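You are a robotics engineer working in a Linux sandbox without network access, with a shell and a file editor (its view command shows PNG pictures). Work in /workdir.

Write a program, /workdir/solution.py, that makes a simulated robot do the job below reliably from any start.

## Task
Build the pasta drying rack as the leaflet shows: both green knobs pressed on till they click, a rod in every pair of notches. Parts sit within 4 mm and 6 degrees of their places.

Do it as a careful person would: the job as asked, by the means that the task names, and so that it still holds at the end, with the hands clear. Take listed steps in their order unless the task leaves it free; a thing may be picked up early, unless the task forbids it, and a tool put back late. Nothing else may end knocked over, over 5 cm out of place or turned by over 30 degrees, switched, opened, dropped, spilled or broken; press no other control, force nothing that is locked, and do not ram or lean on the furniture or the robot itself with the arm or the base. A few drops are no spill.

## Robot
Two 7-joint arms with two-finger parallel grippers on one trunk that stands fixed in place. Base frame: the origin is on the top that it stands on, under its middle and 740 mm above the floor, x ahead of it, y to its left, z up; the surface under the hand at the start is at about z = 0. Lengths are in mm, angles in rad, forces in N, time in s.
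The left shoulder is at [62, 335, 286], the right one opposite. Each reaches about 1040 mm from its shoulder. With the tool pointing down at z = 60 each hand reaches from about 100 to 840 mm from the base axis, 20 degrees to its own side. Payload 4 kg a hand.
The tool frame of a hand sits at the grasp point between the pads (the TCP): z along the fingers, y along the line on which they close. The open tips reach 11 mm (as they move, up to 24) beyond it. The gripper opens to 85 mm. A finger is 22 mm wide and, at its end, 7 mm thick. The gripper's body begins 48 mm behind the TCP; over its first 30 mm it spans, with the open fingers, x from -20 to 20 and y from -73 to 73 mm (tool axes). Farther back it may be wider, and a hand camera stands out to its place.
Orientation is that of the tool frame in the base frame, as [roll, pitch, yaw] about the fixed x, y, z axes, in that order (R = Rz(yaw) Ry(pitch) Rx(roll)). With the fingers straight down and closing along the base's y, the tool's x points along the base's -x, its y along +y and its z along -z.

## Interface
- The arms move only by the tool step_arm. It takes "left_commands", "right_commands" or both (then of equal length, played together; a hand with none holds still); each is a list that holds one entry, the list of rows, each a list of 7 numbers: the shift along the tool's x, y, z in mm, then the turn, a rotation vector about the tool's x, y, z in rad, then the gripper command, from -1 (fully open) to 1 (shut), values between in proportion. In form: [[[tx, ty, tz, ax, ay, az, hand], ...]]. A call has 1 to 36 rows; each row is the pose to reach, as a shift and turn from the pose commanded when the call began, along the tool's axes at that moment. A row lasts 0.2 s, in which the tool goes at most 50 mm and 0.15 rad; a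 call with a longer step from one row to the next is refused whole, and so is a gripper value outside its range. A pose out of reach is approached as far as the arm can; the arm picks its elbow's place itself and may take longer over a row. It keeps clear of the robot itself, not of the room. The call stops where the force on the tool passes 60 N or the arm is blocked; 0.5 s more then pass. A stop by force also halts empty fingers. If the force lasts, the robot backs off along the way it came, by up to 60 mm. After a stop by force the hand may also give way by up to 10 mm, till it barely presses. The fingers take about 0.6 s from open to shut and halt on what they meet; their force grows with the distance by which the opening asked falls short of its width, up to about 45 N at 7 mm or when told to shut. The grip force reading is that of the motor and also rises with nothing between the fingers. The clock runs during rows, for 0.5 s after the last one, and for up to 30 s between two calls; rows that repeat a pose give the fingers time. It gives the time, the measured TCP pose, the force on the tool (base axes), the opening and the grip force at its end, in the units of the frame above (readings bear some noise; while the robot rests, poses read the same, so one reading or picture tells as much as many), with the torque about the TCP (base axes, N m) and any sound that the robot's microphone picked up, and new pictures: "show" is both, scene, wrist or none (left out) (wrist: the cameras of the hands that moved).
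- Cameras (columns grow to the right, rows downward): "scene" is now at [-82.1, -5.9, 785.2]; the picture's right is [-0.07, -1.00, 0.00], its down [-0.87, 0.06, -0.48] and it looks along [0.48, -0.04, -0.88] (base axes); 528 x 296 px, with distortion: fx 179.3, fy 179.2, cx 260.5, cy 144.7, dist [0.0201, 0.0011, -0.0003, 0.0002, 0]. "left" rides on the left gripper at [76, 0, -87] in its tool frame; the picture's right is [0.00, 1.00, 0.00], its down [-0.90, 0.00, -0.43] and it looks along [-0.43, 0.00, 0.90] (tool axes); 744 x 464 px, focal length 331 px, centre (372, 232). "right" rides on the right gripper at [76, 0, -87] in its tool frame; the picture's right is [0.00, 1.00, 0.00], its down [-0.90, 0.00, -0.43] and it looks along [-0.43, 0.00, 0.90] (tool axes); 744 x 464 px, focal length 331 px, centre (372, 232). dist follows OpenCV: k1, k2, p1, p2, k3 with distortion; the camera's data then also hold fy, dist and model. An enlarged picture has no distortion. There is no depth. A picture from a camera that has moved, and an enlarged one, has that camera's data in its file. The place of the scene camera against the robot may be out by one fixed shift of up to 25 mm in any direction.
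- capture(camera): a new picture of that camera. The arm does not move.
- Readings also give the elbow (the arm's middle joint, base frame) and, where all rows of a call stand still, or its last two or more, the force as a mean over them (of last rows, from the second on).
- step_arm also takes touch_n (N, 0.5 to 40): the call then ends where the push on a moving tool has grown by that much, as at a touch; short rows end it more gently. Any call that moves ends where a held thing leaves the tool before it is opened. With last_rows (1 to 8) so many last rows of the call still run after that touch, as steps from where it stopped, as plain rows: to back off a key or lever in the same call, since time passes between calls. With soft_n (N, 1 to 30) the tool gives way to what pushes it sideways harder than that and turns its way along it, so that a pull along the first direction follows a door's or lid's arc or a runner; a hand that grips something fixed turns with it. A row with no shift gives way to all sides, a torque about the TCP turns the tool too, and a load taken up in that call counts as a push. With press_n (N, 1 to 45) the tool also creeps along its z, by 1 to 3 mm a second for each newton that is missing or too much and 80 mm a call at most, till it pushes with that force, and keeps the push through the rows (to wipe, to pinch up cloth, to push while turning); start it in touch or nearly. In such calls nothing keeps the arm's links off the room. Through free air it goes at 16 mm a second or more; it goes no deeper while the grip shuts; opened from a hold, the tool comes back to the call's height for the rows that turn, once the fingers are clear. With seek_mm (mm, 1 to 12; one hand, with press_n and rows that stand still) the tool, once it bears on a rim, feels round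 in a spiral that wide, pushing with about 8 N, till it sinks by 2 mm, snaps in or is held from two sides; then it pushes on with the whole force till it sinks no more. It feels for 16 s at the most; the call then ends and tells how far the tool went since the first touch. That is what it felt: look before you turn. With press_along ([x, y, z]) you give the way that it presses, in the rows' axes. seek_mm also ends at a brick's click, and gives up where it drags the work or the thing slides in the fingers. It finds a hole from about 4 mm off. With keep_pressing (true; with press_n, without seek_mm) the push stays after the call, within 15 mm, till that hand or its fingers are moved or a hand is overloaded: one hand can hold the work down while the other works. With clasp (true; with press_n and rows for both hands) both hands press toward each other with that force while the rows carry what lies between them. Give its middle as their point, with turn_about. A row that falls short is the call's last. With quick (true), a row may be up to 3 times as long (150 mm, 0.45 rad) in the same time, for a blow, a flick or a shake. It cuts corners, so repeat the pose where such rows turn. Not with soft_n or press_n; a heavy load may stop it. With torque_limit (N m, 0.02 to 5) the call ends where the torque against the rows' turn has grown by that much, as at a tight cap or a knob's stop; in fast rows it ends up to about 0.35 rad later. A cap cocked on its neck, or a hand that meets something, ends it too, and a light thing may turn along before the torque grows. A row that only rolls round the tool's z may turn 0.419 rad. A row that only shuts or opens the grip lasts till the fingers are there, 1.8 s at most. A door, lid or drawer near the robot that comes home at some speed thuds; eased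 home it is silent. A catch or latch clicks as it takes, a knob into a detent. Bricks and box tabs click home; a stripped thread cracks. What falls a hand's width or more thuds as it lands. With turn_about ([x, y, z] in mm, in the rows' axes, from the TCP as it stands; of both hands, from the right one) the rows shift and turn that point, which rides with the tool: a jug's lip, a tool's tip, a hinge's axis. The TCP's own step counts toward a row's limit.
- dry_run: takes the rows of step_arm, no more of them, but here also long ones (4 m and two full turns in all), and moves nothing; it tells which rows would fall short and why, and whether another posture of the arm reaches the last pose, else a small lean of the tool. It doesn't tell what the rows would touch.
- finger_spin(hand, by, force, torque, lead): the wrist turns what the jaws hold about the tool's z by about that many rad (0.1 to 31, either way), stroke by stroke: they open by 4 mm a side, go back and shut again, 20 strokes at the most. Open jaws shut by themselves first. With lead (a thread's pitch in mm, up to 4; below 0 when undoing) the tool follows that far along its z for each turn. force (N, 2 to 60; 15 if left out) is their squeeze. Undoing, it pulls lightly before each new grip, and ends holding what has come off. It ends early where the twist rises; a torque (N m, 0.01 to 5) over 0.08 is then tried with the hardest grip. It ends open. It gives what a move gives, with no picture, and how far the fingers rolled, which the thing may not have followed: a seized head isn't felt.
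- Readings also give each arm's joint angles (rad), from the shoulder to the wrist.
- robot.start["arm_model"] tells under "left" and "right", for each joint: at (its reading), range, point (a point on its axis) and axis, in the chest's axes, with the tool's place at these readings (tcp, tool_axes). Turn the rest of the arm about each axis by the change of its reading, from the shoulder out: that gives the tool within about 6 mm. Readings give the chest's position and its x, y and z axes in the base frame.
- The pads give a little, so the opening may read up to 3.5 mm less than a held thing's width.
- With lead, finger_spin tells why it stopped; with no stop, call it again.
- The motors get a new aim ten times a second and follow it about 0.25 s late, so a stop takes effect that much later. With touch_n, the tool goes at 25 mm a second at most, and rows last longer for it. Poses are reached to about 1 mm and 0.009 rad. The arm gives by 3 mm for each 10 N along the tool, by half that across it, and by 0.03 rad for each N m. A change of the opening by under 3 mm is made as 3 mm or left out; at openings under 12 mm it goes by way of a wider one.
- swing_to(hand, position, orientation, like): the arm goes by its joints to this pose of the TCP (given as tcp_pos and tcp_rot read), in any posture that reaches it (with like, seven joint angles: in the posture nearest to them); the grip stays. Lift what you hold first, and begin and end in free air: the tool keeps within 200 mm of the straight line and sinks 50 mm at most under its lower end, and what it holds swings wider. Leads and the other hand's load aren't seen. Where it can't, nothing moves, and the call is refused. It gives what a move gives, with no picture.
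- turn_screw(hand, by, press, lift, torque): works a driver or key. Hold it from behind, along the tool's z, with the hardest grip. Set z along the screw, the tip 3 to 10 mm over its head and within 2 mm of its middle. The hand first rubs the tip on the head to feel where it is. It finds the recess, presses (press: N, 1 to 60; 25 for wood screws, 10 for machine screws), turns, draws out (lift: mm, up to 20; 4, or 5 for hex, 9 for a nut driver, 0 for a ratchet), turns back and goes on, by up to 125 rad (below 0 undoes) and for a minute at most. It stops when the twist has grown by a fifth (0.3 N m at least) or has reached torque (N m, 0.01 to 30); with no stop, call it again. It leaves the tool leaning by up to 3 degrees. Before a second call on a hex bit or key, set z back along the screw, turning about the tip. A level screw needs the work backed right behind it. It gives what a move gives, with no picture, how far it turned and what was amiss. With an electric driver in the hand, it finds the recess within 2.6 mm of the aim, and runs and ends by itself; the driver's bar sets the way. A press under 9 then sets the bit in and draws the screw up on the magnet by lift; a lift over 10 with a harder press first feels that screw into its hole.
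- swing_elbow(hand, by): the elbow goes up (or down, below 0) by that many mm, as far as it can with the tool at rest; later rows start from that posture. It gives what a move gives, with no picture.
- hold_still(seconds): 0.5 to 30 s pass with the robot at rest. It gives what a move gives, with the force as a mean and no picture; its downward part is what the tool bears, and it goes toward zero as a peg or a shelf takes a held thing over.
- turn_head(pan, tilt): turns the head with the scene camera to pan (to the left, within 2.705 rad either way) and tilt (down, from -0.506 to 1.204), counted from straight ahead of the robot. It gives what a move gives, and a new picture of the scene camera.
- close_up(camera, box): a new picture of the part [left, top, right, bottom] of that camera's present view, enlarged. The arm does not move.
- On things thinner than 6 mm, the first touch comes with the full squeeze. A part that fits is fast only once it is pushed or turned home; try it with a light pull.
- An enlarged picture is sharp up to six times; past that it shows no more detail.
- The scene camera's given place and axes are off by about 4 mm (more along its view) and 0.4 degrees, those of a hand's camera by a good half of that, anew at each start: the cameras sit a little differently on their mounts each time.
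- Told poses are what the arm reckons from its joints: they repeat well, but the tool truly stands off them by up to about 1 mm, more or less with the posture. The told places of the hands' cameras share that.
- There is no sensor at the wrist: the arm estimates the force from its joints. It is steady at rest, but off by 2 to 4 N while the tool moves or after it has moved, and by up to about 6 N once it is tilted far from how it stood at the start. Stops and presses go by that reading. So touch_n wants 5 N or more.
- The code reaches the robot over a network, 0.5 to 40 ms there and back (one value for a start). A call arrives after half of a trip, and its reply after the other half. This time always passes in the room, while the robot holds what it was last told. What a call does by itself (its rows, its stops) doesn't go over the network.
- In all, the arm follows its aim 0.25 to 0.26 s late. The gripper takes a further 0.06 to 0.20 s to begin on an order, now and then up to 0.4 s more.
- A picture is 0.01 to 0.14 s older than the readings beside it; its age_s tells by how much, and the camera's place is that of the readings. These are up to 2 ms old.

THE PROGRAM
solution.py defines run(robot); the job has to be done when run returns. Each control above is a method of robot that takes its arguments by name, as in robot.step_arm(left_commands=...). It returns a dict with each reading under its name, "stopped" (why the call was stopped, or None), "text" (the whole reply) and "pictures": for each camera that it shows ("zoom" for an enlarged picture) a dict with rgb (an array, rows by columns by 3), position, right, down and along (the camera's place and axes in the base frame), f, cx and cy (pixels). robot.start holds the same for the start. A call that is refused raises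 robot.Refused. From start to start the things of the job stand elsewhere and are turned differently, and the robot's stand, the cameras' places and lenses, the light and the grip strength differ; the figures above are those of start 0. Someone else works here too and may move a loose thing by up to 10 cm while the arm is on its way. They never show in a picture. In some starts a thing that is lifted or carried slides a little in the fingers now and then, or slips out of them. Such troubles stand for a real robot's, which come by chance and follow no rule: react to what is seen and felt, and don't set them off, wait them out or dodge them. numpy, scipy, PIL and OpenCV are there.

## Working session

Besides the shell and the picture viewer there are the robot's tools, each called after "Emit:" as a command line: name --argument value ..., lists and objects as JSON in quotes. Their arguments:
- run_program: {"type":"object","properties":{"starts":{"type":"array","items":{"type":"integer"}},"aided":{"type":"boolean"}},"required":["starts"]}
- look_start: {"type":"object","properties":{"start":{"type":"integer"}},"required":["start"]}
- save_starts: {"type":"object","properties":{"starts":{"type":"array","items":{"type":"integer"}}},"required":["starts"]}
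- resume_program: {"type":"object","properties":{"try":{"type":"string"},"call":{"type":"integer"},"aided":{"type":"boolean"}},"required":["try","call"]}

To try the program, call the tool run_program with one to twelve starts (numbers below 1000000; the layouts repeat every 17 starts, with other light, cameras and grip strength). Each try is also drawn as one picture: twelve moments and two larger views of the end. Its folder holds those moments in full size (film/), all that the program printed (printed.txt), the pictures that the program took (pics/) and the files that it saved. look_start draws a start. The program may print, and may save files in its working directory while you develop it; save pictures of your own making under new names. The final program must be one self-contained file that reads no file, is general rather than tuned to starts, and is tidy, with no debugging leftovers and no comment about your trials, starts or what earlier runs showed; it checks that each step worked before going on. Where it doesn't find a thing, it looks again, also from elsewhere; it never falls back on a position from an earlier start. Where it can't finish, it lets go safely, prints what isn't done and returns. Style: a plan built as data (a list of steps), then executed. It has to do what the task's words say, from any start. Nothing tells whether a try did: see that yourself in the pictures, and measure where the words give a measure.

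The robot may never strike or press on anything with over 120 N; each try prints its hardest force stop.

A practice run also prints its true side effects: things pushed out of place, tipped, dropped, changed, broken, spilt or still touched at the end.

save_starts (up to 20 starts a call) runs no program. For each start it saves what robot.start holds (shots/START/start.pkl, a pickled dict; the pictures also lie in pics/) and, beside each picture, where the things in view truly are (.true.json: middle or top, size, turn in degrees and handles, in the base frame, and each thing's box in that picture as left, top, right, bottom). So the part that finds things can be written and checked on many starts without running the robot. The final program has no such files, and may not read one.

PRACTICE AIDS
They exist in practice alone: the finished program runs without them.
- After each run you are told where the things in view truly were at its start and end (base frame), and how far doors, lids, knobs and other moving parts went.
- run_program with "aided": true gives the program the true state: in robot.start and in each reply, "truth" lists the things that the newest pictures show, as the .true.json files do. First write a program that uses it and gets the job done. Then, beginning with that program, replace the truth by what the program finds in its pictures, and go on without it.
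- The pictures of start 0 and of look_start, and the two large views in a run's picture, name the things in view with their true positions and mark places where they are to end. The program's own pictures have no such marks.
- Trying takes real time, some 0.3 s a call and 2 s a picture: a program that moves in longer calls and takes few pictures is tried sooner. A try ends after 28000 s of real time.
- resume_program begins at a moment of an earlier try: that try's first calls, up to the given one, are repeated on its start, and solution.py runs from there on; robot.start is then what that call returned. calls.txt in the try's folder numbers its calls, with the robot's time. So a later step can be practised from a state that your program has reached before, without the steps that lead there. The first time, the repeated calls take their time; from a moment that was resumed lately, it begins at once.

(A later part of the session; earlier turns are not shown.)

```bash
cd /workdir && cat src/j_builder.py
```

```text
# ----------------------------------------------------------------------------
# Choosing how to take a part and where to put it
# ----------------------------------------------------------------------------

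HOVER = 95.0


def displaced(tool, offset):
    """The tool pose moved level toward its camera's side, aside and up."""
    aside = unit(tool[:3, 1] * [1, 1, 0])
    return shift(*np.dot(offset, [np.cross(Z, aside), aside, Z])) @ tool


def way_in(tool, kind, aside):
    """The tool's path to a grasp: a look from aside, the way in along the fingers, and the lift."""
    inward = [tool @ shift(z=-back) for back in np.linspace(HOVER, 0, 5)]
    return [tool @ shift(0, aside, -HOVER - 10), *inward, shift(z=HANDLING[kind].lift) @ tool]


def lesser_rests(hand):
    """Ways to let go of the held part however it hangs in the fingers, those that let it fall least first."""
    def fall(tool):
        part = Thing(hand.held.kind, tool @ hand.grip)
        return part.middle[2] - min(part.bottom, lowest(carried(tool[None], hand_spheres(hand.width)))[0])

    tools = sorted((TOOL_DOWN @ spin(Y, lean) for lean in np.linspace(-0.9, 0.9, 13)), key=fall)
    return [(pose(turn=(tool @ hand.grip)[:3, :3]), None) for tool in tools]


@dataclass
class Choice:
    """A way to take a thing: the tool's path, the posture at its start, and the rest if it is only to be set down."""
    cost: float
    hand: Hand
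    thing: Thing
    grasp: Grasp
    path: np.ndarray = None
    joints: np.ndarray = None
    rest: tuple = None


def feasible(choices, most=None):
    """The choices that can be carried out (or the first so many of them), the cheapest first."""
    return sorted(itertools.islice((choice for choice in choices if np.isfinite(choice.cost)), most), key=lambda choice: choice.cost)


class Planner(Workshop):
    """Finds grasps and places that the hands can reach without touching anything."""

    def __init__(self, robot):
        super().__init__(robot)
        self.failed_grasps = []

    def cheapest(self, cost):
        """The index of the least cost. After setbacks chance has a say, so that the same thing isn't tried again."""
        cost = cost + self.setbacks * self.random.uniform(0, 1, len(cost))
        return int(cost.argmin()), float(cost.min())

    def way_to_take(self, hand, thing, grasp):
        """The best way for this hand to take the thing by this grasp."""
        tools = [thing.pose @ twin @ grasp.tool for twin in HANDLING[thing.kind].symmetries]
        paths = np.array([way_in(tool, thing.kind, aside) for tool in tools for aside in (-50, 50)
                          if tool[2, 2] < -0.5 and abs(tool[2, 1]) < 0.55])
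        if not len(paths):
            return Choice(np.inf, hand, thing, grasp)
        cost, joints = self.rate(hand, paths, grasp.opening, [thing], min(thing.bottom, BOARD_TOP))
        for failed in self.failed_grasps:
            changes = inverse(failed) @ paths[:, -2]
            cost[(np.linalg.norm(changes[:, :3, 3], axis=1) < 30) & (np.abs(changes[:, 1, 1]) > 0.95)] = np.inf
        best, least = self.cheapest(cost)
        return Choice(least + grasp.cost, hand, thing, grasp, paths[best], joints[best])

    def gains(self, thing, moves):
        """How much more room each move gives the thing; minus infinity where it would run into something."""
        others, moves = self.obstacles(thing), np.array([np.eye(4), *moves])
        there, beyond = (carried(change @ thing.pose, part_spheres(thing.shape)) for change in (moves, moves @ moves))
        room = np.minimum(clearance(there[:, :, None] + [0, 0, 20, 0], others, self.stands), 40) + 15 * self.bareness(beyond)
        free = clearance(there, others, self.stands) > min(spacing(thing, others), 0) - 6
        return np.where(free, (room - room[0]).mean(axis=1), -np.inf)[1:]

    def way_to_drag(self, hand, thing):
        """The best way for this hand to draw a low thing toward the open, the finger tips pressed on top of it.

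        A long one may also be drawn lengthwise, by its middle or its end, the fingers tilted away from what it lies against.
        """
        frame, half = shift(*thing.middle) @ spin(Z, thing.heading), thing.middle[2] - thing.bottom
        moves = [shift(*length * turn[:3, 0]) for length in (10, 22, 40) for turn in turns(12)]
        holds = [(moves[self.gains(thing, moves).argmax()], frame @ shift(z=half))]
        holds += [(shift(*40 * end * frame[:3, 0]), frame @ shift(x=along * end) @ spin(X, tilt) @ shift(0, -6 * np.sign(tilt), half))
                  for end in (-1, 1) for along in (0, 110) for tilt in (0, -0.35, 0.35, -0.55, 0.55) if thing.is_long]
        tips = [turn @ TOOL_DOWN @ spin(Y, lean) @ shift(9 * np.sign(lean), 0, -fingertip(0))
                for turn in turns(4 if thing.is_long else 12) for lean in (0, -0.35, 0.35, -0.7, 0.7)]
        paths = np.array([[*way_in(spot @ tip, thing.kind, aside)[:-1], move @ spot @ tip]
                          for move, spot in holds for tip in tips for aside in (-50, 50)])
        gains = np.repeat(self.gains(thing, [move for move, _ in holds]), 2 * len(tips))
        cost, joints = self.rate(hand, paths, TIPS.opening, [thing], 0)
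        best, least = self.cheapest(np.where(gains > -1, cost + 3 * paths[:, -1, 2, 2] - gains / 5, np.inf))
        return Choice(least if thing.middle[2] + half < 60 else np.inf, hand, thing, TIPS, paths[best], joints[best])

    def way_to_fit(self, hand, step, part, grasp, grip):
        """The best way to bring a part, so gripped, to its seat: cost, the part's turn there, path and first posture."""
        handling, goal = HANDLING[step.kind], step.goal(self.built)
        ways = [(rank, twin, [far, handling.near_look, (0, 0, handling.entry), (0, 0, 0)])
                for rank, far in enumerate(handling.far_looks) for twin in handling.symmetries if twin[2, 2] > 0]
        paths = np.array([[displaced(goal @ twin @ inverse(grip), offset) for offset in offsets] for _, twin, offsets in ways])
        cost, joints = self.rate(hand, paths, grasp.release, [part], 0)
        room = clearance(carried(paths[:, 0] @ grip, part_spheres(part.shape)), self.obstacles(part), self.stands)
        best, least = self.cheapest(np.where(room > 3, cost + 2 * ramp(-room, -20, 0) + [way[0] for way in ways], np.inf))
        return least, ways[best][1], paths[best], joints[best]

    def free_spots(self, near):
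        """Places of bare table, away from everything, the best first."""
        spots = np.array([(x, y, 20.0, 0.0) for x in range(120, 500, 35) for y in range(-630, 631, 35)])
        bare = self.bareness(spots)
        room = clearance(spots[:, None], self.things, self.stands)
        worth = 250 * bare + 3 * np.minimum(room, 110) - 0.25 * np.linalg.norm(spots[:, :2] - near[:2], axis=1)
        worth[(room < 45) | (bare < -0.3)] = -np.inf
        chosen = []
        while len(chosen) < 16 and np.isfinite(worth.max()):
            chosen.append(spots[worth.argmax(), :2])
            worth[np.linalg.norm(spots[:, :2] - chosen[-1], axis=1) < 60] = -np.inf
        return chosen

    def way_to_set_down(self, hand, part, grasp, grip, rest, spots):
        """The best way to set a part, so gripped, down to rest: cost, its pose there and the posture above."""
        turn, next_grasp = rest
        twin = min(HANDLING[part.kind].symmetries, key=lambda twin: np.round((turn @ twin @ inverse(grip))[2, 2], 4))
        tool = turn @ twin @ inverse(grip)
        if tool[2, 2] > -0.55 or abs(tool[2, 1]) > 0.25 or not spots:
            return np.inf, None, None
        places = np.array([Rest(part.kind, turn).placed(*spot, 0, k * np.pi / 6) for spot in spots for k in range(12)])
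        raised = max(1.5 - lowest(carried(places[:1] @ twin @ inverse(grip), hand_spheres(grasp.width)))[0], 0)
        tools = shift(z=raised) @ places @ twin @ inverse(grip)
        cost, joints = self.rate(hand, np.stack([shift(z=60) @ tools, tools, tools @ shift(z=-60)], axis=1), grasp.release, [part], -5)
        if next_grasp:
            onward = np.array([way_in(place @ next_grasp.tool, part.kind, 0) for place in places])
            cost += np.min([self.rate(taker, onward, next_grasp.opening, [part], -5)[0] for taker in self.hands], axis=0)
            cost += raised / 4 if raised < 14 else np.inf
        spheres = carried(places, part_spheres(part.shape))
        cost += 3 * (1 - self.bareness(spheres).min(axis=1)) + np.linspace(0, 2, len(cost))
        best, least = self.cheapest(np.where(clearance(spheres, self.obstacles(part), self.stands) > 35, cost, np.inf))
        return least, shift(z=raised) @ places[best] @ twin, joints[best]

    def takes(self, things, grasps):
        return feasible(self.way_to_take(*way) for way in itertools.product(self.hands, things, grasps))

    def ways_to_seat(self, step, things):
        """Ways to take one of the things to its seat; None if the seat can't be reached at all."""
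        grasps = HANDLING[step.kind].grasps
        fitting = {(hand, grasp): self.way_to_fit(hand, step, things[0], grasp, inverse(grasp.tool))[0]
                   for hand in self.hands for grasp in grasps}
        if not np.isfinite(min(fitting.values())):
            return None
        return feasible(replace(take, cost=take.cost + fitting[take.hand, take.grasp]) for take in self.takes(things, grasps))

    def ways_to_shift(self, things):
        """Ways to take one of the things, all of a kind, to a better place on the table."""
        handling = HANDLING[things[0].kind]
        grasps = handling.grasps + handling.shifts
        takes = self.takes(things, grasps) or self.takes(things, [replace(grasp, spare=6) for grasp in grasps])
        spots, choices = self.free_spots(takes[0].thing.middle) if takes else [], []
        for rest in handling.rests:
            costs = (self.way_to_set_down(take.hand, take.thing, take.grasp, inverse(take.grasp.tool), rest, spots)[0] for take in takes)
            choices = choices or feasible((replace(take, cost=take.cost + cost, rest=rest) for take, cost in zip(takes, costs)), 4)
        return choices

    def ways_to_drag(self, things):
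        return feasible(self.way_to_drag(hand, thing) for hand in self.hands for thing in things)

    def is_wedged(self, thing):
        """Whether the fingers have failed at this thing more than once."""
        return sum(clearance(np.array([[*tool[:3, 3], 0]]), [thing]) < 30 for tool in self.failed_grasps) > 1

    def choices(self, step, things):
        """Ways to get on with a step, the best first: to seat one of the things, to shift one or a part beside it, to drag one.

        Things that are wedged come first, then those that lie on the rack, as they may be in the way.
        """
        yield from self.ways_to_drag(list(filter(self.is_wedged, things)))
        on_rack, seatings = [thing for thing in things if spacing(thing, self.built.values()) < 3], None
        for group in filter(None, (on_rack, things)):
            seatings = self.ways_to_seat(step, group)
            if seatings is not None or group is on_rack:
                yield from seatings or self.ways_to_shift(group)
            if group is on_rack:
                yield from self.ways_to_drag(group)
        others = [other for kind in HANDLING for other in self.loose(kind) if other not in things]
        for other in sorted(others, key=lambda other: spacing(other, things)):
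            if spacing(other, things) < 25:
                yield from self.ways_to_shift([other])
        if seatings is not None:
            yield from self.ways_to_drag(things)

    def choose(self, step, things):
        for choice in self.choices(step, things):
            DEBUG('choice', choice)
            return choice
        if self.failed_grasps:
            self.failed_grasps = []
            return self.choose(step, things)
        raise Trouble(f"no {step.kind} is seen that can be taken to its seat")


# ----------------------------------------------------------------------------
# Picking up, turning over and putting in place
# ----------------------------------------------------------------------------

NUDGES = [(0, 0)] * 3 + [(np.cos(k * np.pi / 3), np.sin(k * np.pi / 3)) for k in (0, 2, 4, 1, 3, 5)]
MATE_SLACK = {"base": [3, 3, 0.4, 0.001, 0.001, 0.02], "post": [0.7, 0.7, 0.7, 0.02, 0.02, 0.03],
              "arm": [3, 3, 0.7, 0.015, 0.02, 0.04]}


class Builder(Planner):
    """Carries out steps of the plan."""

    def __init__(self, robot):
        super().__init__(robot)
        self.clicked = set()

    def is_done(self, step):
        if step.name not in self.built:
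            self.clicked.discard(step.name)
        return step.name in (self.clicked if step.clicks else self.built)

    def examine(self, choice):
        """Looks at a thing from the two places above it and corrects its pose."""
        hand, thing, views = choice.hand, choice.thing, []
        self.park(self.other(hand))
        hand.opening = choice.grasp.opening
        for k in (0, 1):
            self.travel(hand, choice.path[k], None if k else choice.joints, list(choice.path[k + 1:]))
            views += self.look(hand, *([] if thing.is_long else [thing.middle]), margin=30)
        starts = [(1.0, thing)]
        for rest in (rest for rest in RESTS if rest.kind == thing.kind):
            turned = (Thing(thing.kind, rest.placed(*thing.middle[:2], thing.bottom, thing.heading + h)) for h in rest.headings)
            starts += [(rest.odds, start) for start in turned if start.is_lying == thing.is_lying]
        results, others = [], self.around(thing)
        for odds, start in starts:
            result = fit_resting(start, views, others, span=18)
            results.append((odds * result.evidence, result))
            if result.good and result.support > 0.93:
                break
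        result = max(results, key=lambda item: item[0])[1]
        if thing.is_long and result.support < 0.9:
            tilted = strongest(fit_leaning(Thing(thing.kind, start), views, others, 5) for start in (thing.pose, result.pose))
            result = tilted if tilted.support > result.support + 0.08 else result
        DEBUG('fit', 'examine ' + thing.kind, result, thing, views, others)
        if not result.good or (thing.kind == "rod" and is_notched(Thing("rod", result.pose), views, others)):
            self.doubted.append(thing)
            raise Trouble(f"the {thing.kind} isn't where it was")
        thing.pose = result.pose

    def approach(self, step, things):
        """Chooses one of the things and brings a hand over it."""
        for _ in range(3):
            choice = self.choose(step, things)
            self.examine(choice)
            hand, thing, grasp = choice.hand, choice.thing, choice.grasp
            again = self.way_to_drag(hand, thing) if grasp is TIPS else self.way_to_take(hand, thing, grasp)
            if np.isfinite(again.cost):
                self.travel(hand, again.path[1], again.joints, list(again.path[2:]))
                return replace(again, rest=choice.rest)
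        raise Trouble(f"the {step.kind} can't be reached")

    def drag(self, choice):
        """Presses the finger tips on the thing and draws it along."""
        hand, tool = choice.hand, choice.path[-2]
        move = choice.path[-1] @ inverse(tool)
        hand.move(tool @ shift(z=-25), speed=25)
        hand.go(tool @ shift(z=3), touch_n=6)
        hand.go(move @ hand.aim, speed=4, press_n=7, press_along=(-hand.aim[2, :3]).tolist())
        hand.aim = hand.pose
        hand.move(hand.aim @ shift(z=-60), speed=15)
        choice.thing.pose, self.failed_grasps = move @ choice.thing.pose, []

    def seize(self, choice):
        """Goes down to the thing, shuts the fingers on it and sees how it sits in them."""
        hand, part, tool = choice.hand, choice.thing, choice.path[-2]
        hand.move(tool @ shift(z=-42), speed=25)
        if hand.go(tool, touch_n=9):
            if gap(hand.pose, tool)[0] > 7:
                self.failed_grasps.append(tool)
                raise Trouble("the fingers met something")
            hand.go(shift(z=1.5) @ hand.aim)
        hand.set_opening(0)
        hand.held, hand.grasp, self.has_lifted = part, choice.grasp, True
        hand.grip = shift(*(inverse(hand.pose) @ tool)[:3, 3] * [1, 0, 1]) @ inverse(choice.grasp.tool)
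        try:
            if not -4 < hand.width - choice.grasp.width < 3:
                self.failed_grasps.append(tool)
                raise Trouble(f"the {part.kind} wasn't caught")
            self.measure_grip(hand, self.look(hand, *([] if part.is_long else [part.middle])))
        except Trouble:
            self.let_go(hand)
            raise

    def lift(self, hand):
        """Lifts the part straight up. If it slips down till the fingers have only a thin end of it, it is put back."""
        start = hand.aim
        try:
            hand.move(shift(z=HANDLING[hand.held.kind].lift) @ start, speed=14)
        except Trouble:
            if not hand.has_lost_hold:
                hand.go(start, touch_n=6)
                self.let_go(hand)
            raise

    def check_hold(self, hand):
        """Raises if the part has left the fingers."""
        if hand.has_lost_hold:
            self.things.remove(hand.held)
            hand.held = None
            raise Trouble(SLIPPED)

    def measure_grip(self, hand, views):
        """Corrects where the part sits in the fingers: it may have slid or swivelled between the pads."""
        self.check_hold(hand)
        part, tool = hand.held, views[0].tool
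        part.pose, pads = tool @ hand.grip, tool @ PADS
        roll = 0.004 if part.is_long else 0.03
        angles = (0.13, 0.28, 0.45, 0.65) + (0.85, 1.05, 1.25) * (part.kind == "rod")
        swivels = [np.eye(4)] + [spin(Y, side * angle) for angle in angles for side in (-1, 1)]
        swivels += [] if part.is_long else [spin(X, -0.15), spin(X, 0.15)]
        fits = [fit_sliding(part, views, [3, 0.7, 3, roll, 0.04, 0.006], 5, frame=pads, span=12)]
        for drop, swivel in itertools.product((0, 12), swivels):
            if strongest(fits).good and strongest(fits).support > 0.88:
                break
            start = Thing(part.kind, shift(z=-drop) @ pads @ swivel @ inverse(pads) @ part.pose)
            fits.append(fit_sliding(start, views, [6, 0.7, 6, roll, 0.08, 0.006], 9, frame=pads, span=60))
        result = strongest(fits)
        DEBUG('fit', f'held {part.kind} ({len(fits)})', result, part, views, [], tool)
        if not result.good or result.is_off_colour(0.15):
            raise Trouble(f"the {part.kind} isn't seen in the fingers")
        part.pose, hand.grip = result.pose, inverse(tool) @ result.pose
        for view in views:
            view.load = [Thing(part.kind, part.pose)]

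    def review_grip(self, hand):
        """Corrects where the part sits in the fingers, if it can be seen there."""
        views = self.look(hand, apply(hand.pose @ hand.grip, HANDLING[hand.held.kind].marks), margin=18)
        self.check_hold(hand)
        with suppress(Trouble):
            self.measure_grip(hand, views)

    def measure_mates(self, step, views):
        for mate in (self.built[name] for name in step.mates):
            result = fit(mate.shape, mate.pose, views, MATE_SLACK[mate.kind], 6, self.around(mate), mate.pose)
            DEBUG('fit', 'mate ' + mate.kind, result, mate, views, self.around(mate))
            if result.good:
                mate.pose = result.pose
            elif result.length > 20:
                raise Trouble(f"the {mate.kind} isn't where it was")

    def sight(self, hand, step):
        """Brings the part over its seat, seeing both on the way. Returns its pose in the seat, or None if it has slid."""
        handling, grip, views = HANDLING[step.kind], hand.grip, []
        cost, twin, path, joints = self.way_to_fit(hand, step, hand.held, hand.grasp, grip)
        if not np.isfinite(cost):
            raise Trouble("the seat can't be reached with this grip")
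        for k in (0, 1):
            spot = path[k] @ grip @ inverse(hand.grip)
            self.travel(hand, spot, None if k else joints, list(path[k + 1:]))
            mouth = min(step.mouths(self.built), key=lambda point: np.linalg.norm(point - apply(spot, (60, 0, 40))))
            seen = self.look(hand, [mouth, mouth - 10 * Z], apply(hand.pose @ hand.grip, handling.marks), margin=18)
            self.measure_grip(hand, seen)
            views += seen
            distance, angle = gap(grip, hand.grip)
            if distance > 10 or angle > 0.1:
                return None
        self.measure_mates(step, views)
        return step.goal(self.built) @ twin

    def align(self, hand, place):
        """Brings the held part to a pose, correcting the tool's position till the readings agree."""
        hand.move(place @ inverse(hand.grip), speed=20, rest=1)
        for _ in range(3):
            error = (place - hand.pose @ hand.grip)[:2, 3]
            if np.abs(error).max() < 0.55:
                break
            hand.move(shift(*error) @ hand.aim, rest=1)

    def insert(self, hand, step):
        """Lowers the held part onto its mates, looking and trying again till it is home."""
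        handling = HANDLING[step.kind]
        for nudge in NUDGES:
            seat = self.sight(hand, step)
            if seat is None:
                continue
            seat = shift(*np.multiply(nudge, 0.8 * handling.play)) @ seat
            hand.move(shift(z=handling.near_look[2]) @ seat @ inverse(hand.grip), speed=25)
            self.align(hand, shift(z=handling.entry + 4) @ seat)
            above = hand.aim
            hand.go(shift(z=(handling.drop or -3) - handling.entry - 4) @ above, touch_n=handling.push)
            self.check_hold(hand)
            short = (hand.pose @ hand.grip - seat)[2, 3]
            DEBUG('insert', step, hand, seat, short)
            if short < handling.drop + min(handling.entry / 2, 6):
                return
            hand.move(shift(z=8) @ above, speed=12)
        raise Trouble(f"the {step.kind} doesn't go in")

    def press_home(self, hand, step):
        """Presses down, harder each time, till a click is heard."""
        for force in (18, 24, 32):
            if not hand.clicked:
                hand.press(force)
        if hand.clicked:
            self.clicked.add(step.name)

    def let_go(self, hand):
        """Opens the fingers and draws them back along themselves."""
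        if hand.held:
            hand.held.pose, hand.held = hand.pose @ hand.grip, None
        hand.set_opening(hand.grasp.release)
        hand.move(hand.aim @ shift(z=-60), speed=15)

    def set_down(self, hand, rests):
        """Sets the held part down on the bare table, in the first of these ways that can be reached."""
        part, spots = hand.held, self.free_spots(hand.pose[:3, 3])
        self.park(self.other(hand))
        for rest in rests:
            cost, place, joints = self.way_to_set_down(hand, part, hand.grasp, hand.grip, rest, spots)
            if np.isfinite(cost):
                break
        else:
            raise Trouble("there is no place to set the part down")
        self.travel(hand, shift(z=60) @ place @ inverse(hand.grip), joints, [place @ inverse(hand.grip)])
        self.review_grip(hand)
        DEBUG('setdown', hand, place)
        hand.go(shift(z=30) @ place @ inverse(hand.grip), speed=20)
        hand.go(shift(z=-34) @ hand.aim, touch_n=6)
        self.check_hold(hand)
        self.let_go(hand)
        part.pose = shift(z=-Thing(part.kind, place).bottom) @ place

    def put_away(self, hand):
        """Frees a hand of what it holds, in the best way that is left."""
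        if hand.held:
            self.review_grip(hand)
            self.set_down(hand, HANDLING[hand.held.kind].rests + lesser_rests(hand))

    def confirm(self, hand, step, part):
        """Looks whether the part that was let go sits in its place; if it is off, it counts as loose."""
        hand.go(hand.aim @ shift(z=-25))
        self.built.pop(step.name, None)
        views = self.look(hand, *([] if part.is_long else [part.middle]), margin=20)
        if not self.inspect(step, part, views, self.around(part), 0.65):
            raise Trouble(f"{step.name} isn't seen in its place")

    def carry_out(self, step):
        """One go at a step. It may only leave a part lying better for the next go."""
        for hand in self.hands:
            self.put_away(hand)
        in_place = self.built.get(step.name)
        choice = self.approach(step, [in_place] if in_place else self.loose(step.kind))
        if choice.grasp is TIPS:
            self.drag(choice)
            return
        hand, part = choice.hand, choice.thing
        self.seize(choice)
        hand.clicked = False
        if not in_place:
            self.lift(hand)
            if choice.rest:
                self.set_down(hand, [choice.rest])
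                return
            self.insert(hand, step)
        if step.clicks:
            self.press_home(hand, step)
        self.let_go(hand)
        self.confirm(hand, step, part)

    def withdraw(self, hand):
        """Lifts what a hand holds, or draws its empty fingers back, unless that leaves it less room."""
        target = shift(z=60) @ hand.aim if hand.held else hand.aim @ shift(z=-60)
        joints = hand.can_reach([target])
        if hand.pose[2, 3] < 360 and joints is not None:
            before, after = self.room(hand, np.array([hand.joints, joints]))
            if after > min(before, TRAVEL_MARGIN):
                hand.go(target, touch_n=15)

    def back_off(self):
        """After a setback: takes the hands away from whatever they are at, and sets down what they hold."""
        for hand in self.hands:
            hand.wait()
            hand.aim = hand.pose
            for action in (self.check_hold, self.withdraw, self.put_away, self.check_hold):
                with suppress(Trouble):
                    action(hand)

    def leave(self):
        """Ends with the hands empty and clear. A part for which no place is found is lowered till it rests on something."""
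        self.back_off()
        for hand in self.hands:
            with suppress(Trouble):
                if hand.held:
                    hand.go(shift(z=-hand.pose[2, 3]) @ hand.aim, touch_n=6)
                    self.let_go(hand)
                self.park(hand)
```

```bash
cd /workdir && cat src/h_plan.py src/i_workshop.py src/z_run.py
```

```text
# ----------------------------------------------------------------------------
# How each kind of part is handled, and the plan
# ----------------------------------------------------------------------------


@dataclass(eq=False)
class Grasp:
    """The pads close along the frame's y over the point (x, z), the finger tips reaching depth beyond it.

    On the way in they are open by spare more than the width.
    """
    point: tuple
    depth: float
    width: float
    lean: float = 0.0
    cost: float = 0.0
    frame: np.ndarray = field(default_factory=lambda: np.eye(4))
    spare: float = 13.0

    @property
    def tool(self):
        """The tool's pose in the part's frame."""
        return (self.frame @ shift(self.point[0], 0, self.point[1]) @ TOOL_DOWN @ spin(Y, self.lean)
                @ shift(z=self.depth - fingertip(self.width)))

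    @property
    def opening(self):
        return self.width + self.spare

    @property
    def release(self):
        return self.width + 9


@dataclass
class Side:
    """A side of a stick as it lies on top: a frame at the stick's middle, and the stick's width and height."""
    frame: np.ndarray
    width: float
    height: float

    def grasp(self, x, lean, cost=0.0, raised=0.0):
        """A grasp whose finger tips just clear what the stick lies on, or are raised by so much from there."""
        tips = 1.5 + self.height / 16 + 11 * abs(np.sin(lean)) + raised
        return Grasp((x, tips + 8 * np.cos(lean) - self.height / 2), 8, self.width, lean, cost, self.frame)

    def grasps(self, end):
        """Grasps all along the stick, up to this far from its middle. A thick one can also be taken by its upper half."""
        deep = [self.grasp(share * end, lean, 0.5 + abs(share) + 2 * abs(lean))
                for share in (0, -0.55, 0.55, -1, 1) for lean in (0, -0.4, 0.4, -0.6, 0.75)]
        return deep + [self.grasp(share * end, 0, 3 + abs(share), 11) for share in (0, -0.55, 0.55) if self.height > 20]

    @property
    def slant(self):
        """The grasp by which the stick is stood on its end, or laid down from there."""
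        return self.grasp(92, 0.87, 1.0)

    @property
    def rest(self):
        return inverse(self.frame), self.slant


def sides_of(width, height):
    return [Side(shift(z=height / 2) @ spin(X, k * QUARTER), *size) for k, size in enumerate([(width, height), (height, width)] * 2)]


def grasps_of(sides, end):
    return [grasp for side in sides for grasp in [side.slant, *side.grasps(end)]]


@dataclass
class Handling:
    """grasps: the holds in which a part is put in place. shifts: those that serve only to set it down better.
    rests: how to set it down, the better way first, each with the grasp that takes it up again.
    symmetries: the moves that leave it as it is.
    entry: how far above its seat it meets its mates. play: how far off it may be and still go in.
    far_looks (any one), near_look: where it is held (toward the camera, aside, above the seat) for the
    camera to see it and its mates. marks: its own points that are looked at closely.
    lift: how far it is lifted straight up. push: the force by which it is felt to be home.
    drop: from how far above its seat it is let go instead.
    """
    grasps: list
    shifts: list
    rests: list
    symmetries: list
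    entry: float
    play: float
    far_looks: list
    near_look: tuple
    marks: list
    lift: float = 62.0
    push: float = 10.0
    drop: float = 0.0


def turns(count):
    return [spin(Z, 2 * np.pi * k / count) for k in range(count)]


UPRIGHT, ON_END = np.eye(4), spin(Y, -QUARTER)
TIPS = Grasp((0, 0), 0, 0, spare=7)
POST_SIDE = Side(shift(z=100) @ spin(Y, -QUARTER), 24, 24)
ARM_SIDES, BAR_SIDES = sides_of(22, ARM_HEIGHT), sides_of(22, BAR_HEIGHT)
POST_GRASPS = [Grasp((0, 190), 9, 24), Grasp((0, 190), 9, 24, 0.26, 1.0), Grasp((0, 190), 9, 24, -0.26, 0.8),
               Grasp((0, 188), 9, 24, -0.44, 1.6), Grasp((-3, 180), 7, 24, -0.61, 2.5)]
POST_SLANT = Grasp((-3, 140), 8, 24, -0.8, 1.0)
ARM_GRASPS = [Grasp((0, 13), 8.6, 22), Grasp((57, 13), 8.6, 22, 0, 0.5), Grasp((92, 13), 8.6, 22, 0, 1.8),
              *(Grasp((x, 13), 7, 22, lean, 1.2 + x / 60) for x in (0, 57, 92) for lean in (-0.35, 0.35))]
BAR_GRASPS = [Grasp((-30, 6), 3.4, 22), Grasp((-60, 6), 3.4, 22, 0, 0.8), Grasp((-30, 6), 1, 22, 0.3, 2.5),
              Grasp((-30, 6), 1, 22, -0.3, 2.5)]
KNOB_GRASPS = [Grasp((0, 20), 13.6, 25), Grasp((0, 20), 11, 25, 0.35, 1.5), Grasp((0, 20), 11, 25, -0.35, 1.5)]
KNOB_SLANTS = [Grasp((-2.6, 18), 7, 25, -0.61, 1.0), Grasp((0, 3), 4.5, 18, -2.18, 1.0)]
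KNOB_SHIFTS = [*KNOB_SLANTS,
               *(Grasp((0, 19.5), 7 - 6 * abs(lean), 25, side * (KNOB_TILT + lean), 0.5 + 2 * abs(lean))
                 for side in (-1, 1) for lean in np.arange(-4, 6) * 0.15),
               *(Grasp((0, 0), depth, KNOB_HEIGHT, 0, 4 - depth / 3, shift(z=13) @ spin(X, side * QUARTER))
                 for side in (-1, 1) for depth in (3, 0.5)),
               *(Grasp((0, 5), 6 - 6 * abs(lean), 18, np.pi + lean, 1.0 + abs(lean)) for lean in np.arange(-4, 5) * 0.18)]
ROD_GRASPS = [Grasp((-50, 0), 12, 12), Grasp((-50, 0), 4.5, 12, 0, 1.5), Grasp((-70, 0), 4.5, 12, 0, 2.0),
              *(Grasp((-50, 0), 1.8, 12, lean, 4.0) for lean in (-0.3, 0.3))]
HANDLING = {
    "post": Handling(
        POST_GRASPS, [POST_SLANT, *POST_SIDE.grasps(85), *replace(POST_SIDE, frame=POST_SIDE.frame @ spin(Z, np.pi)).grasps(85)],
        rests=[(UPRIGHT, POST_GRASPS[0]), (spin(Y, QUARTER), POST_SLANT)], symmetries=turns(4),
        entry=30, play=2.0, far_looks=[(-15, 25, 75), (-15, -25, 75)], near_look=(0, 0, 45), marks=[(0, 0, 0), (0, 0, 60)]),
    "arm": Handling(
        ARM_GRASPS, grasps_of(ARM_SIDES, 110),
        rests=[(UPRIGHT, ARM_GRASPS[1]), (ON_END, ARM_SIDES[0].slant), ARM_SIDES[1].rest, ARM_SIDES[2].rest], symmetries=turns(2),
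        entry=49.5, play=2.0, far_looks=[(0, -35, 85)], near_look=(0, 32, 62), marks=[(-30, 0, 26), (0, 0, 26)]),
    "bar": Handling(
        BAR_GRASPS, grasps_of(BAR_SIDES[:2], 105),
        rests=[(UPRIGHT, BAR_GRASPS[0]), (ON_END, BAR_SIDES[0].slant), BAR_SIDES[1].rest],
        symmetries=turns(2) + [turn @ shift(z=BAR_HEIGHT) @ spin(X, np.pi) for turn in turns(2)],
        entry=23.5, play=1.3, far_looks=[(-190, -28, 55), (-110, -55, 60), (-40, -80, 120), (-40, 80, 120)], near_look=(0, 28, 36),
        marks=[(-120, 0, 12), (-95, 0, 12)], push=8.0),
    "knob": Handling(
        KNOB_GRASPS, KNOB_SHIFTS,
        rests=[(UPRIGHT, KNOB_GRASPS[0]), (spin(Y, KNOB_TILT), KNOB_SLANTS[0]), (spin(X, np.pi), KNOB_SLANTS[1])], symmetries=turns(24),
        entry=11, play=1.2, far_looks=[(-60, 0, 48)], near_look=(0, 0, 39), marks=[(0, 0, 5), (0, 0, 21)], lift=35.0, push=6.0),
    "rod": Handling(
        ROD_GRASPS, Side(np.eye(4), 12, 12).grasps(115),
        rests=[(UPRIGHT, ROD_GRASPS[1])], symmetries=[turn @ spin(X, roll) for roll in (0, -0.25, 0.25, -0.5, 0.5) for turn in turns(2)],
        entry=10, play=2.0, far_looks=[(-190, 0, 65), (-90, 0, 90), (0, -80, 140), (0, 80, 140)], near_look=(0, 0, 40),
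        marks=[(-135, 0, 0), (-110, 0, 0)], lift=85.0, push=6.0, drop=2.5),
}


@dataclass
class Step:
    """A part of this kind goes to this point of its mate, or midway between these points of its two mates."""
    name: str
    kind: str
    mates: tuple
    point: tuple
    turn: float = 0.0
    clicks: bool = False

    def mouths(self, built):
        """Where the part first meets each mate."""
        return np.array([apply(built[mate].pose, self.point + HANDLING[self.kind].entry * Z) for mate in self.mates])

    def goal(self, built):
        """The part's pose in its seat. Between two mates it keeps near the middle of their axes, though they stand askew."""
        mouths, entry = self.mouths(built), HANDLING[self.kind].entry
        axes = [apply(built[mate].pose, (self.point[2] + entry) * Z) for mate in self.mates]
        heading, middle = yaw_of(built["base"].pose), mouths.mean(axis=0)
        if len(mouths) == 2:
            along = unit(mouths[1] - mouths[0])
            heading = np.arctan2(along[1], along[0])
            middle += 0.7 * along * (along @ (np.mean(axes, axis=0) - middle))
        return shift(*middle - entry * Z) @ spin(Z, heading + self.turn)


# The rods go to the two sides by turns, so that the rack stays balanced.
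PLAN = [
    Step("post 1", "post", ("base",), (-POST_SPAN, 0, SLAB_TOP)),
    Step("post 2", "post", ("base",), (POST_SPAN, 0, SLAB_TOP)),
    Step("arm 1", "arm", ("post 1",), (0, 0, SHOULDER), turn=QUARTER),
    Step("arm 2", "arm", ("post 2",), (0, 0, SHOULDER), turn=QUARTER),
    Step("tie bar", "bar", ("post 1", "post 2"), (0, 0, SHOULDER + ARM_HEIGHT)),
    Step("knob 1", "knob", ("post 1",), (0, 0, SHOULDER + ARM_HEIGHT + BAR_HEIGHT + 0.5), clicks=True),
    Step("knob 2", "knob", ("post 2",), (0, 0, SHOULDER + ARM_HEIGHT + BAR_HEIGHT + 0.5), clicks=True),
    *(Step(f"rod {number}", "rod", ("arm 1", "arm 2"), (notch, 0, NOTCH_FLOOR + ROD_RADIUS))
      for number, notch in enumerate(sorted(NOTCHES, key=abs), 1)),
]
# ----------------------------------------------------------------------------
# Keeping track of where everything is
# ----------------------------------------------------------------------------

# Where the left hand looks from (x, y, z, heading); the right hand mirrors it.
VANTAGES = [(300, 560, 380, 1.57), (410, 350, 370, 1.57), (400, 330, 380, 0), (250, 130, 380, 1.0), (400, 90, 370, -1.57)]
MORE_VANTAGES = [(450, 600, 400, 0.6), (330, 450, 420, -0.7), (470, 180, 400, 0.3), (150, 60, 420, 0.5), (330, 0, 430, -2.2)]


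class Workshop(Arms):
    """The arms, with what they know of the rack and of the loose parts."""

    def __init__(self, robot):
        super().__init__(robot)
        self.built = {}
        self.views = []
        self.bare = None
        self.doubted = []
        self.has_lifted = False
        self.setbacks = 0

    def loose(self, kind):
        taken = [*self.built.values(), *(hand.held for hand in self.hands)]
        return [thing for thing in self.things if thing.kind == kind and thing not in taken]

    def missing(self):
        """How many parts of each kind are unaccounted for."""
        counts = {kind: sum(step.kind == kind for step in PLAN) - sum(t.kind == kind for t in self.things) for kind in HANDLING}
        return {kind: count for kind, count in counts.items() if count > 0}

    def around(self, *ignored):
        """The things that may hide another in a picture."""
        held = [hand.held for hand in self.hands]
        return [thing for thing in self.obstacles(*ignored, *held) if thing.kind not in ("unseen", "wall")]

    def bareness(self, points):
        """Up to 1: how surely the table is bare round each of the points, less far aside of the base, where the table may end."""
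        cells = np.clip((points[..., :2] - TABLE_AREA[0]) // CELL, 0, np.subtract(self.bare.shape[::-1], 1)).astype(int)
        aside = np.abs(points[..., 1] - self.built["base"].middle[1])
        return self.bare[cells[..., 1], cells[..., 0]] - 2 * ramp(aside, 430, 680)

    def look(self, hand, *targets, margin=14.0):
        """A picture, and an enlarged one of each set of points that it shows."""
        view = hand.look()
        zooms = [hand.zoom(view, points, margin) for points in targets]
        return [view] + [zoom for zoom in zooms if zoom is not None]

    def tour(self, vantages):
        """Pictures from the vantage points of both hands."""
        views = []
        for hand in sorted(self.hands, key=lambda hand: (hand.held is not None, hand.side)):
            self.park(self.other(hand))
            rise = max((self.load(hand)[:, 2:].sum(axis=1)).max() - 60, 0)
            for x, y, z, heading in vantages if hand.side > 0 else vantages[::-1]:
                hand.opening = 0 if hand.held else 24
                try:
                    self.travel(hand, tool_down((x, y * hand.side, z + rise), heading * hand.side))
                except Trouble:
                    continue
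                views.append(hand.look())
                views[-1].load = [Thing(hand.held.kind, hand.pose @ hand.grip)] if hand.held else []
        return views

    def circle(self, hand, height, shares):
        """Pictures from above the base, the wrist turned by these shares of its range."""
        self.park(self.other(hand))
        middle, views = (*self.built["base"].pose[:2, 3], height), []
        poses = np.array([tool_down(middle, heading) @ shift(x=-15) for heading in np.arange(-np.pi, np.pi, 0.26)])
        cost, joints = self.rate(hand, poses[:, None], hand.opening, (), 0)
        cost[self.room(hand, joints) < TRAVEL_MARGIN] = np.inf
        usable = [k for k in np.argsort(joints[:, 6]) if cost[k] < cost.min() + 1.5]
        for k in dict.fromkeys(usable[round(share * (len(usable) - 1))] for share in shares if usable):
            with suppress(Trouble):
                self.travel(hand, poses[k], joints[k])
                views.append(hand.look())
        return views

    def survey(self):
        """Finds everything anew; where something isn't seen, looks from other places too."""
        views = []
        for hand in self.hands:
            if len(self.built) > 1 and not hand.held:
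                hand.opening = 24
                views += self.circle(hand, 480, (0.3, 0.7))
        for vantages, least in ((VANTAGES, 0.55), (MORE_VANTAGES, 0.46)):
            self.views = views = views + self.tour(vantages)
            if self.find_base():
                self.find_fixtures()
                self.find_rack()
                if self.find_loose(self.has_lifted or vantages is MORE_VANTAGES, least):
                    return
        if not self.built:
            raise Trouble("the base isn't seen")

    def find_base(self):
        """Finds the base; what is built on it goes along. Returns whether it is seen."""
        if not self.built:
            base = first_base([hand.camera for hand in self.hands], self.views)
            self.built = {"base": base} if base else {}
            return base is not None
        base, *parts = self.built.values()
        places = [base.pose] + [sighting.fit.pose for sighting in resting(Overview(self.views), {"base": 1}, LOW_FLOORS)]
        trials = []
        for place in places:
            place = place if abs(wrap(yaw_of(place) - yaw_of(base.pose))) < QUARTER else place @ spin(Z, np.pi)
            level = shift(*place[:2, 3]) @ spin(Z, yaw_of(place))
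            moved = [Thing(part.kind, level @ inverse(base.pose) @ part.pose) for part in parts]
            trials.append(fit(base.shape, level, self.views, [5, 5, 0.3, 0.001, 0.001, 0.03], 7, moved))
        best = strongest(trials)
        DEBUG('fit', 'base again', best)
        if best.support < 0.5:
            return False
        change = best.pose @ inverse(base.pose)
        for thing in self.built.values():
            thing.pose = change @ thing.pose
        return True

    def find_fixtures(self):
        """Forgets where the parts were, and finds the leaflet and the bare table."""
        self.bare = cv2.erode(cv2.blur(Overview(self.views).slice("table", 0), (5, 5)), np.ones((25, 25)))
        leaflet = find_leaflet(self.views)
        kept = ("wall", "holder") if leaflet else ("wall", "holder", "leaflet")
        self.things = [thing for thing in self.things if thing.kind in kept]
        self.things += filter(None, [leaflet, self.built["base"], *(hand.held for hand in self.hands)])

    def find_rack(self):
        """Finds the parts that are in their places, or nearly."""
        for step in PLAN:
            expected = self.built.pop(step.name, None)
            if all(mate in self.built for mate in step.mates):
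                part, others = Thing(step.kind, step.goal(self.built)), list(self.built.values())
                views = best_views(self.views, part.shape, part.pose, others)
                if expected and not views:
                    self.built[step.name] = part
                if step.name in self.built or self.inspect(step, part, views, others, 0.42 if expected else 0.7):
                    self.things.append(part)

    def inspect(self, step, part, views, others, enough):
        """Looks for the part in the step's place and counts it as built if it sits well. Returns whether it is seen."""
        goal = step.goal(self.built)
        result = fit_sliding(Thing(part.kind, goal), views, [3, 3, 1.5, 0.01, 0.02, 0.04], 5, others, span=30 * (part.kind == "rod"))
        DEBUG('fit', 'inspect ' + step.name, result, Thing(part.kind, goal), views, others)
        if result.length < 20 or result.support < enough or result.is_off_colour(0.2):
            return False
        part.pose, error = result.pose, inverse(goal) @ result.pose
        aside = abs(error[0, 3]) if part.kind == "rod" else 0
        if aside < 3 and error[2, 3] < 5 and error[2, 2] > np.cos(0.09):
            self.built[step.name] = part
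        return True

    def find_loose(self, on_rack, least):
        """Finds the missing parts on the table and, if asked, on and against the rack. Returns whether all are surely found."""
        wanted, known = self.missing(), self.around()
        table = Overview(self.views, known)
        sightings = list(resting(table, wanted, LOW_FLOORS))
        if on_rack:
            rack = Overview(self.views, known, self.built["base"].middle[:2] + [[-300], [300]])
            sightings += [*resting(rack, wanted, HIGH_FLOORS, 0.8), *leaning(rack, wanted, 0.8)]
        found = likeliest(sightings, wanted, table, self.doubted, least)
        self.things += found
        if not any(thing.kind == "holder" for thing in self.things):
            self.things += [Thing("holder", shift(z=BOARD_TOP - post.bottom) @ post.pose) for post in self.loose("post") if post.axis[2] > 0.98]
        DEBUG('things', self)
        return not self.missing() and not any(same_thing(*pair) for pair in itertools.product(found, self.doubted))

    def tune_cameras(self):
        """Calibrates the hand cameras finely, on the base seen from close by and from several sides."""
        base = self.built["base"]
        views = [view for hand in self.hands for view in self.circle(hand, 190, (0, 0.33, 0.67, 1))]
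        result = fit(base.shape, base.pose, views, [3, 3, 0.3, 0.001, 0.001, 0.02], 5, self.around(base))
        if result.support < max(0.5 - 0.07 * self.setbacks, 0.3):
            raise Trouble("the base isn't where it was")
        calibrate([hand.camera for hand in self.hands], self.views + views, base, self.around(base))
        DEBUG('cameras', self, self.views + views)
# ----------------------------------------------------------------------------
# The job
# ----------------------------------------------------------------------------

MOST_GOES, MOST_SURVEYS = 10, 16


def work(builder):
    """Carries out the plan. Everything is surveyed at first, after each setback, and at the end as a check."""
    goes, tuned = dict.fromkeys((step.name for step in PLAN), 0), False
    for _ in range(MOST_SURVEYS):
        try:
            builder.survey()
            if not tuned:
                builder.tune_cameras()
                tuned = True
            if all(map(builder.is_done, PLAN)):
                return
            for step in itertools.filterfalse(builder.is_done, PLAN):
                while not builder.is_done(step):
                    if goes[step.name] == MOST_GOES:
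                        return
                    goes[step.name] += 1
                    DEBUG('step', step, builder)
                    builder.carry_out(step)
                builder.setbacks = 0
        except (Trouble, ValueError) as trouble:
            print(f"Setback: {trouble}.")
            DEBUG('trouble', trouble, builder)
            builder.setbacks += 1
            builder.back_off()


def run(robot):
    builder = Builder(robot)
    work(builder)
    builder.leave()
    left = [step.name for step in PLAN if not builder.is_done(step)]
    print("Not done: " + ", ".join(left) + "." if left else "The rack is built.")
```

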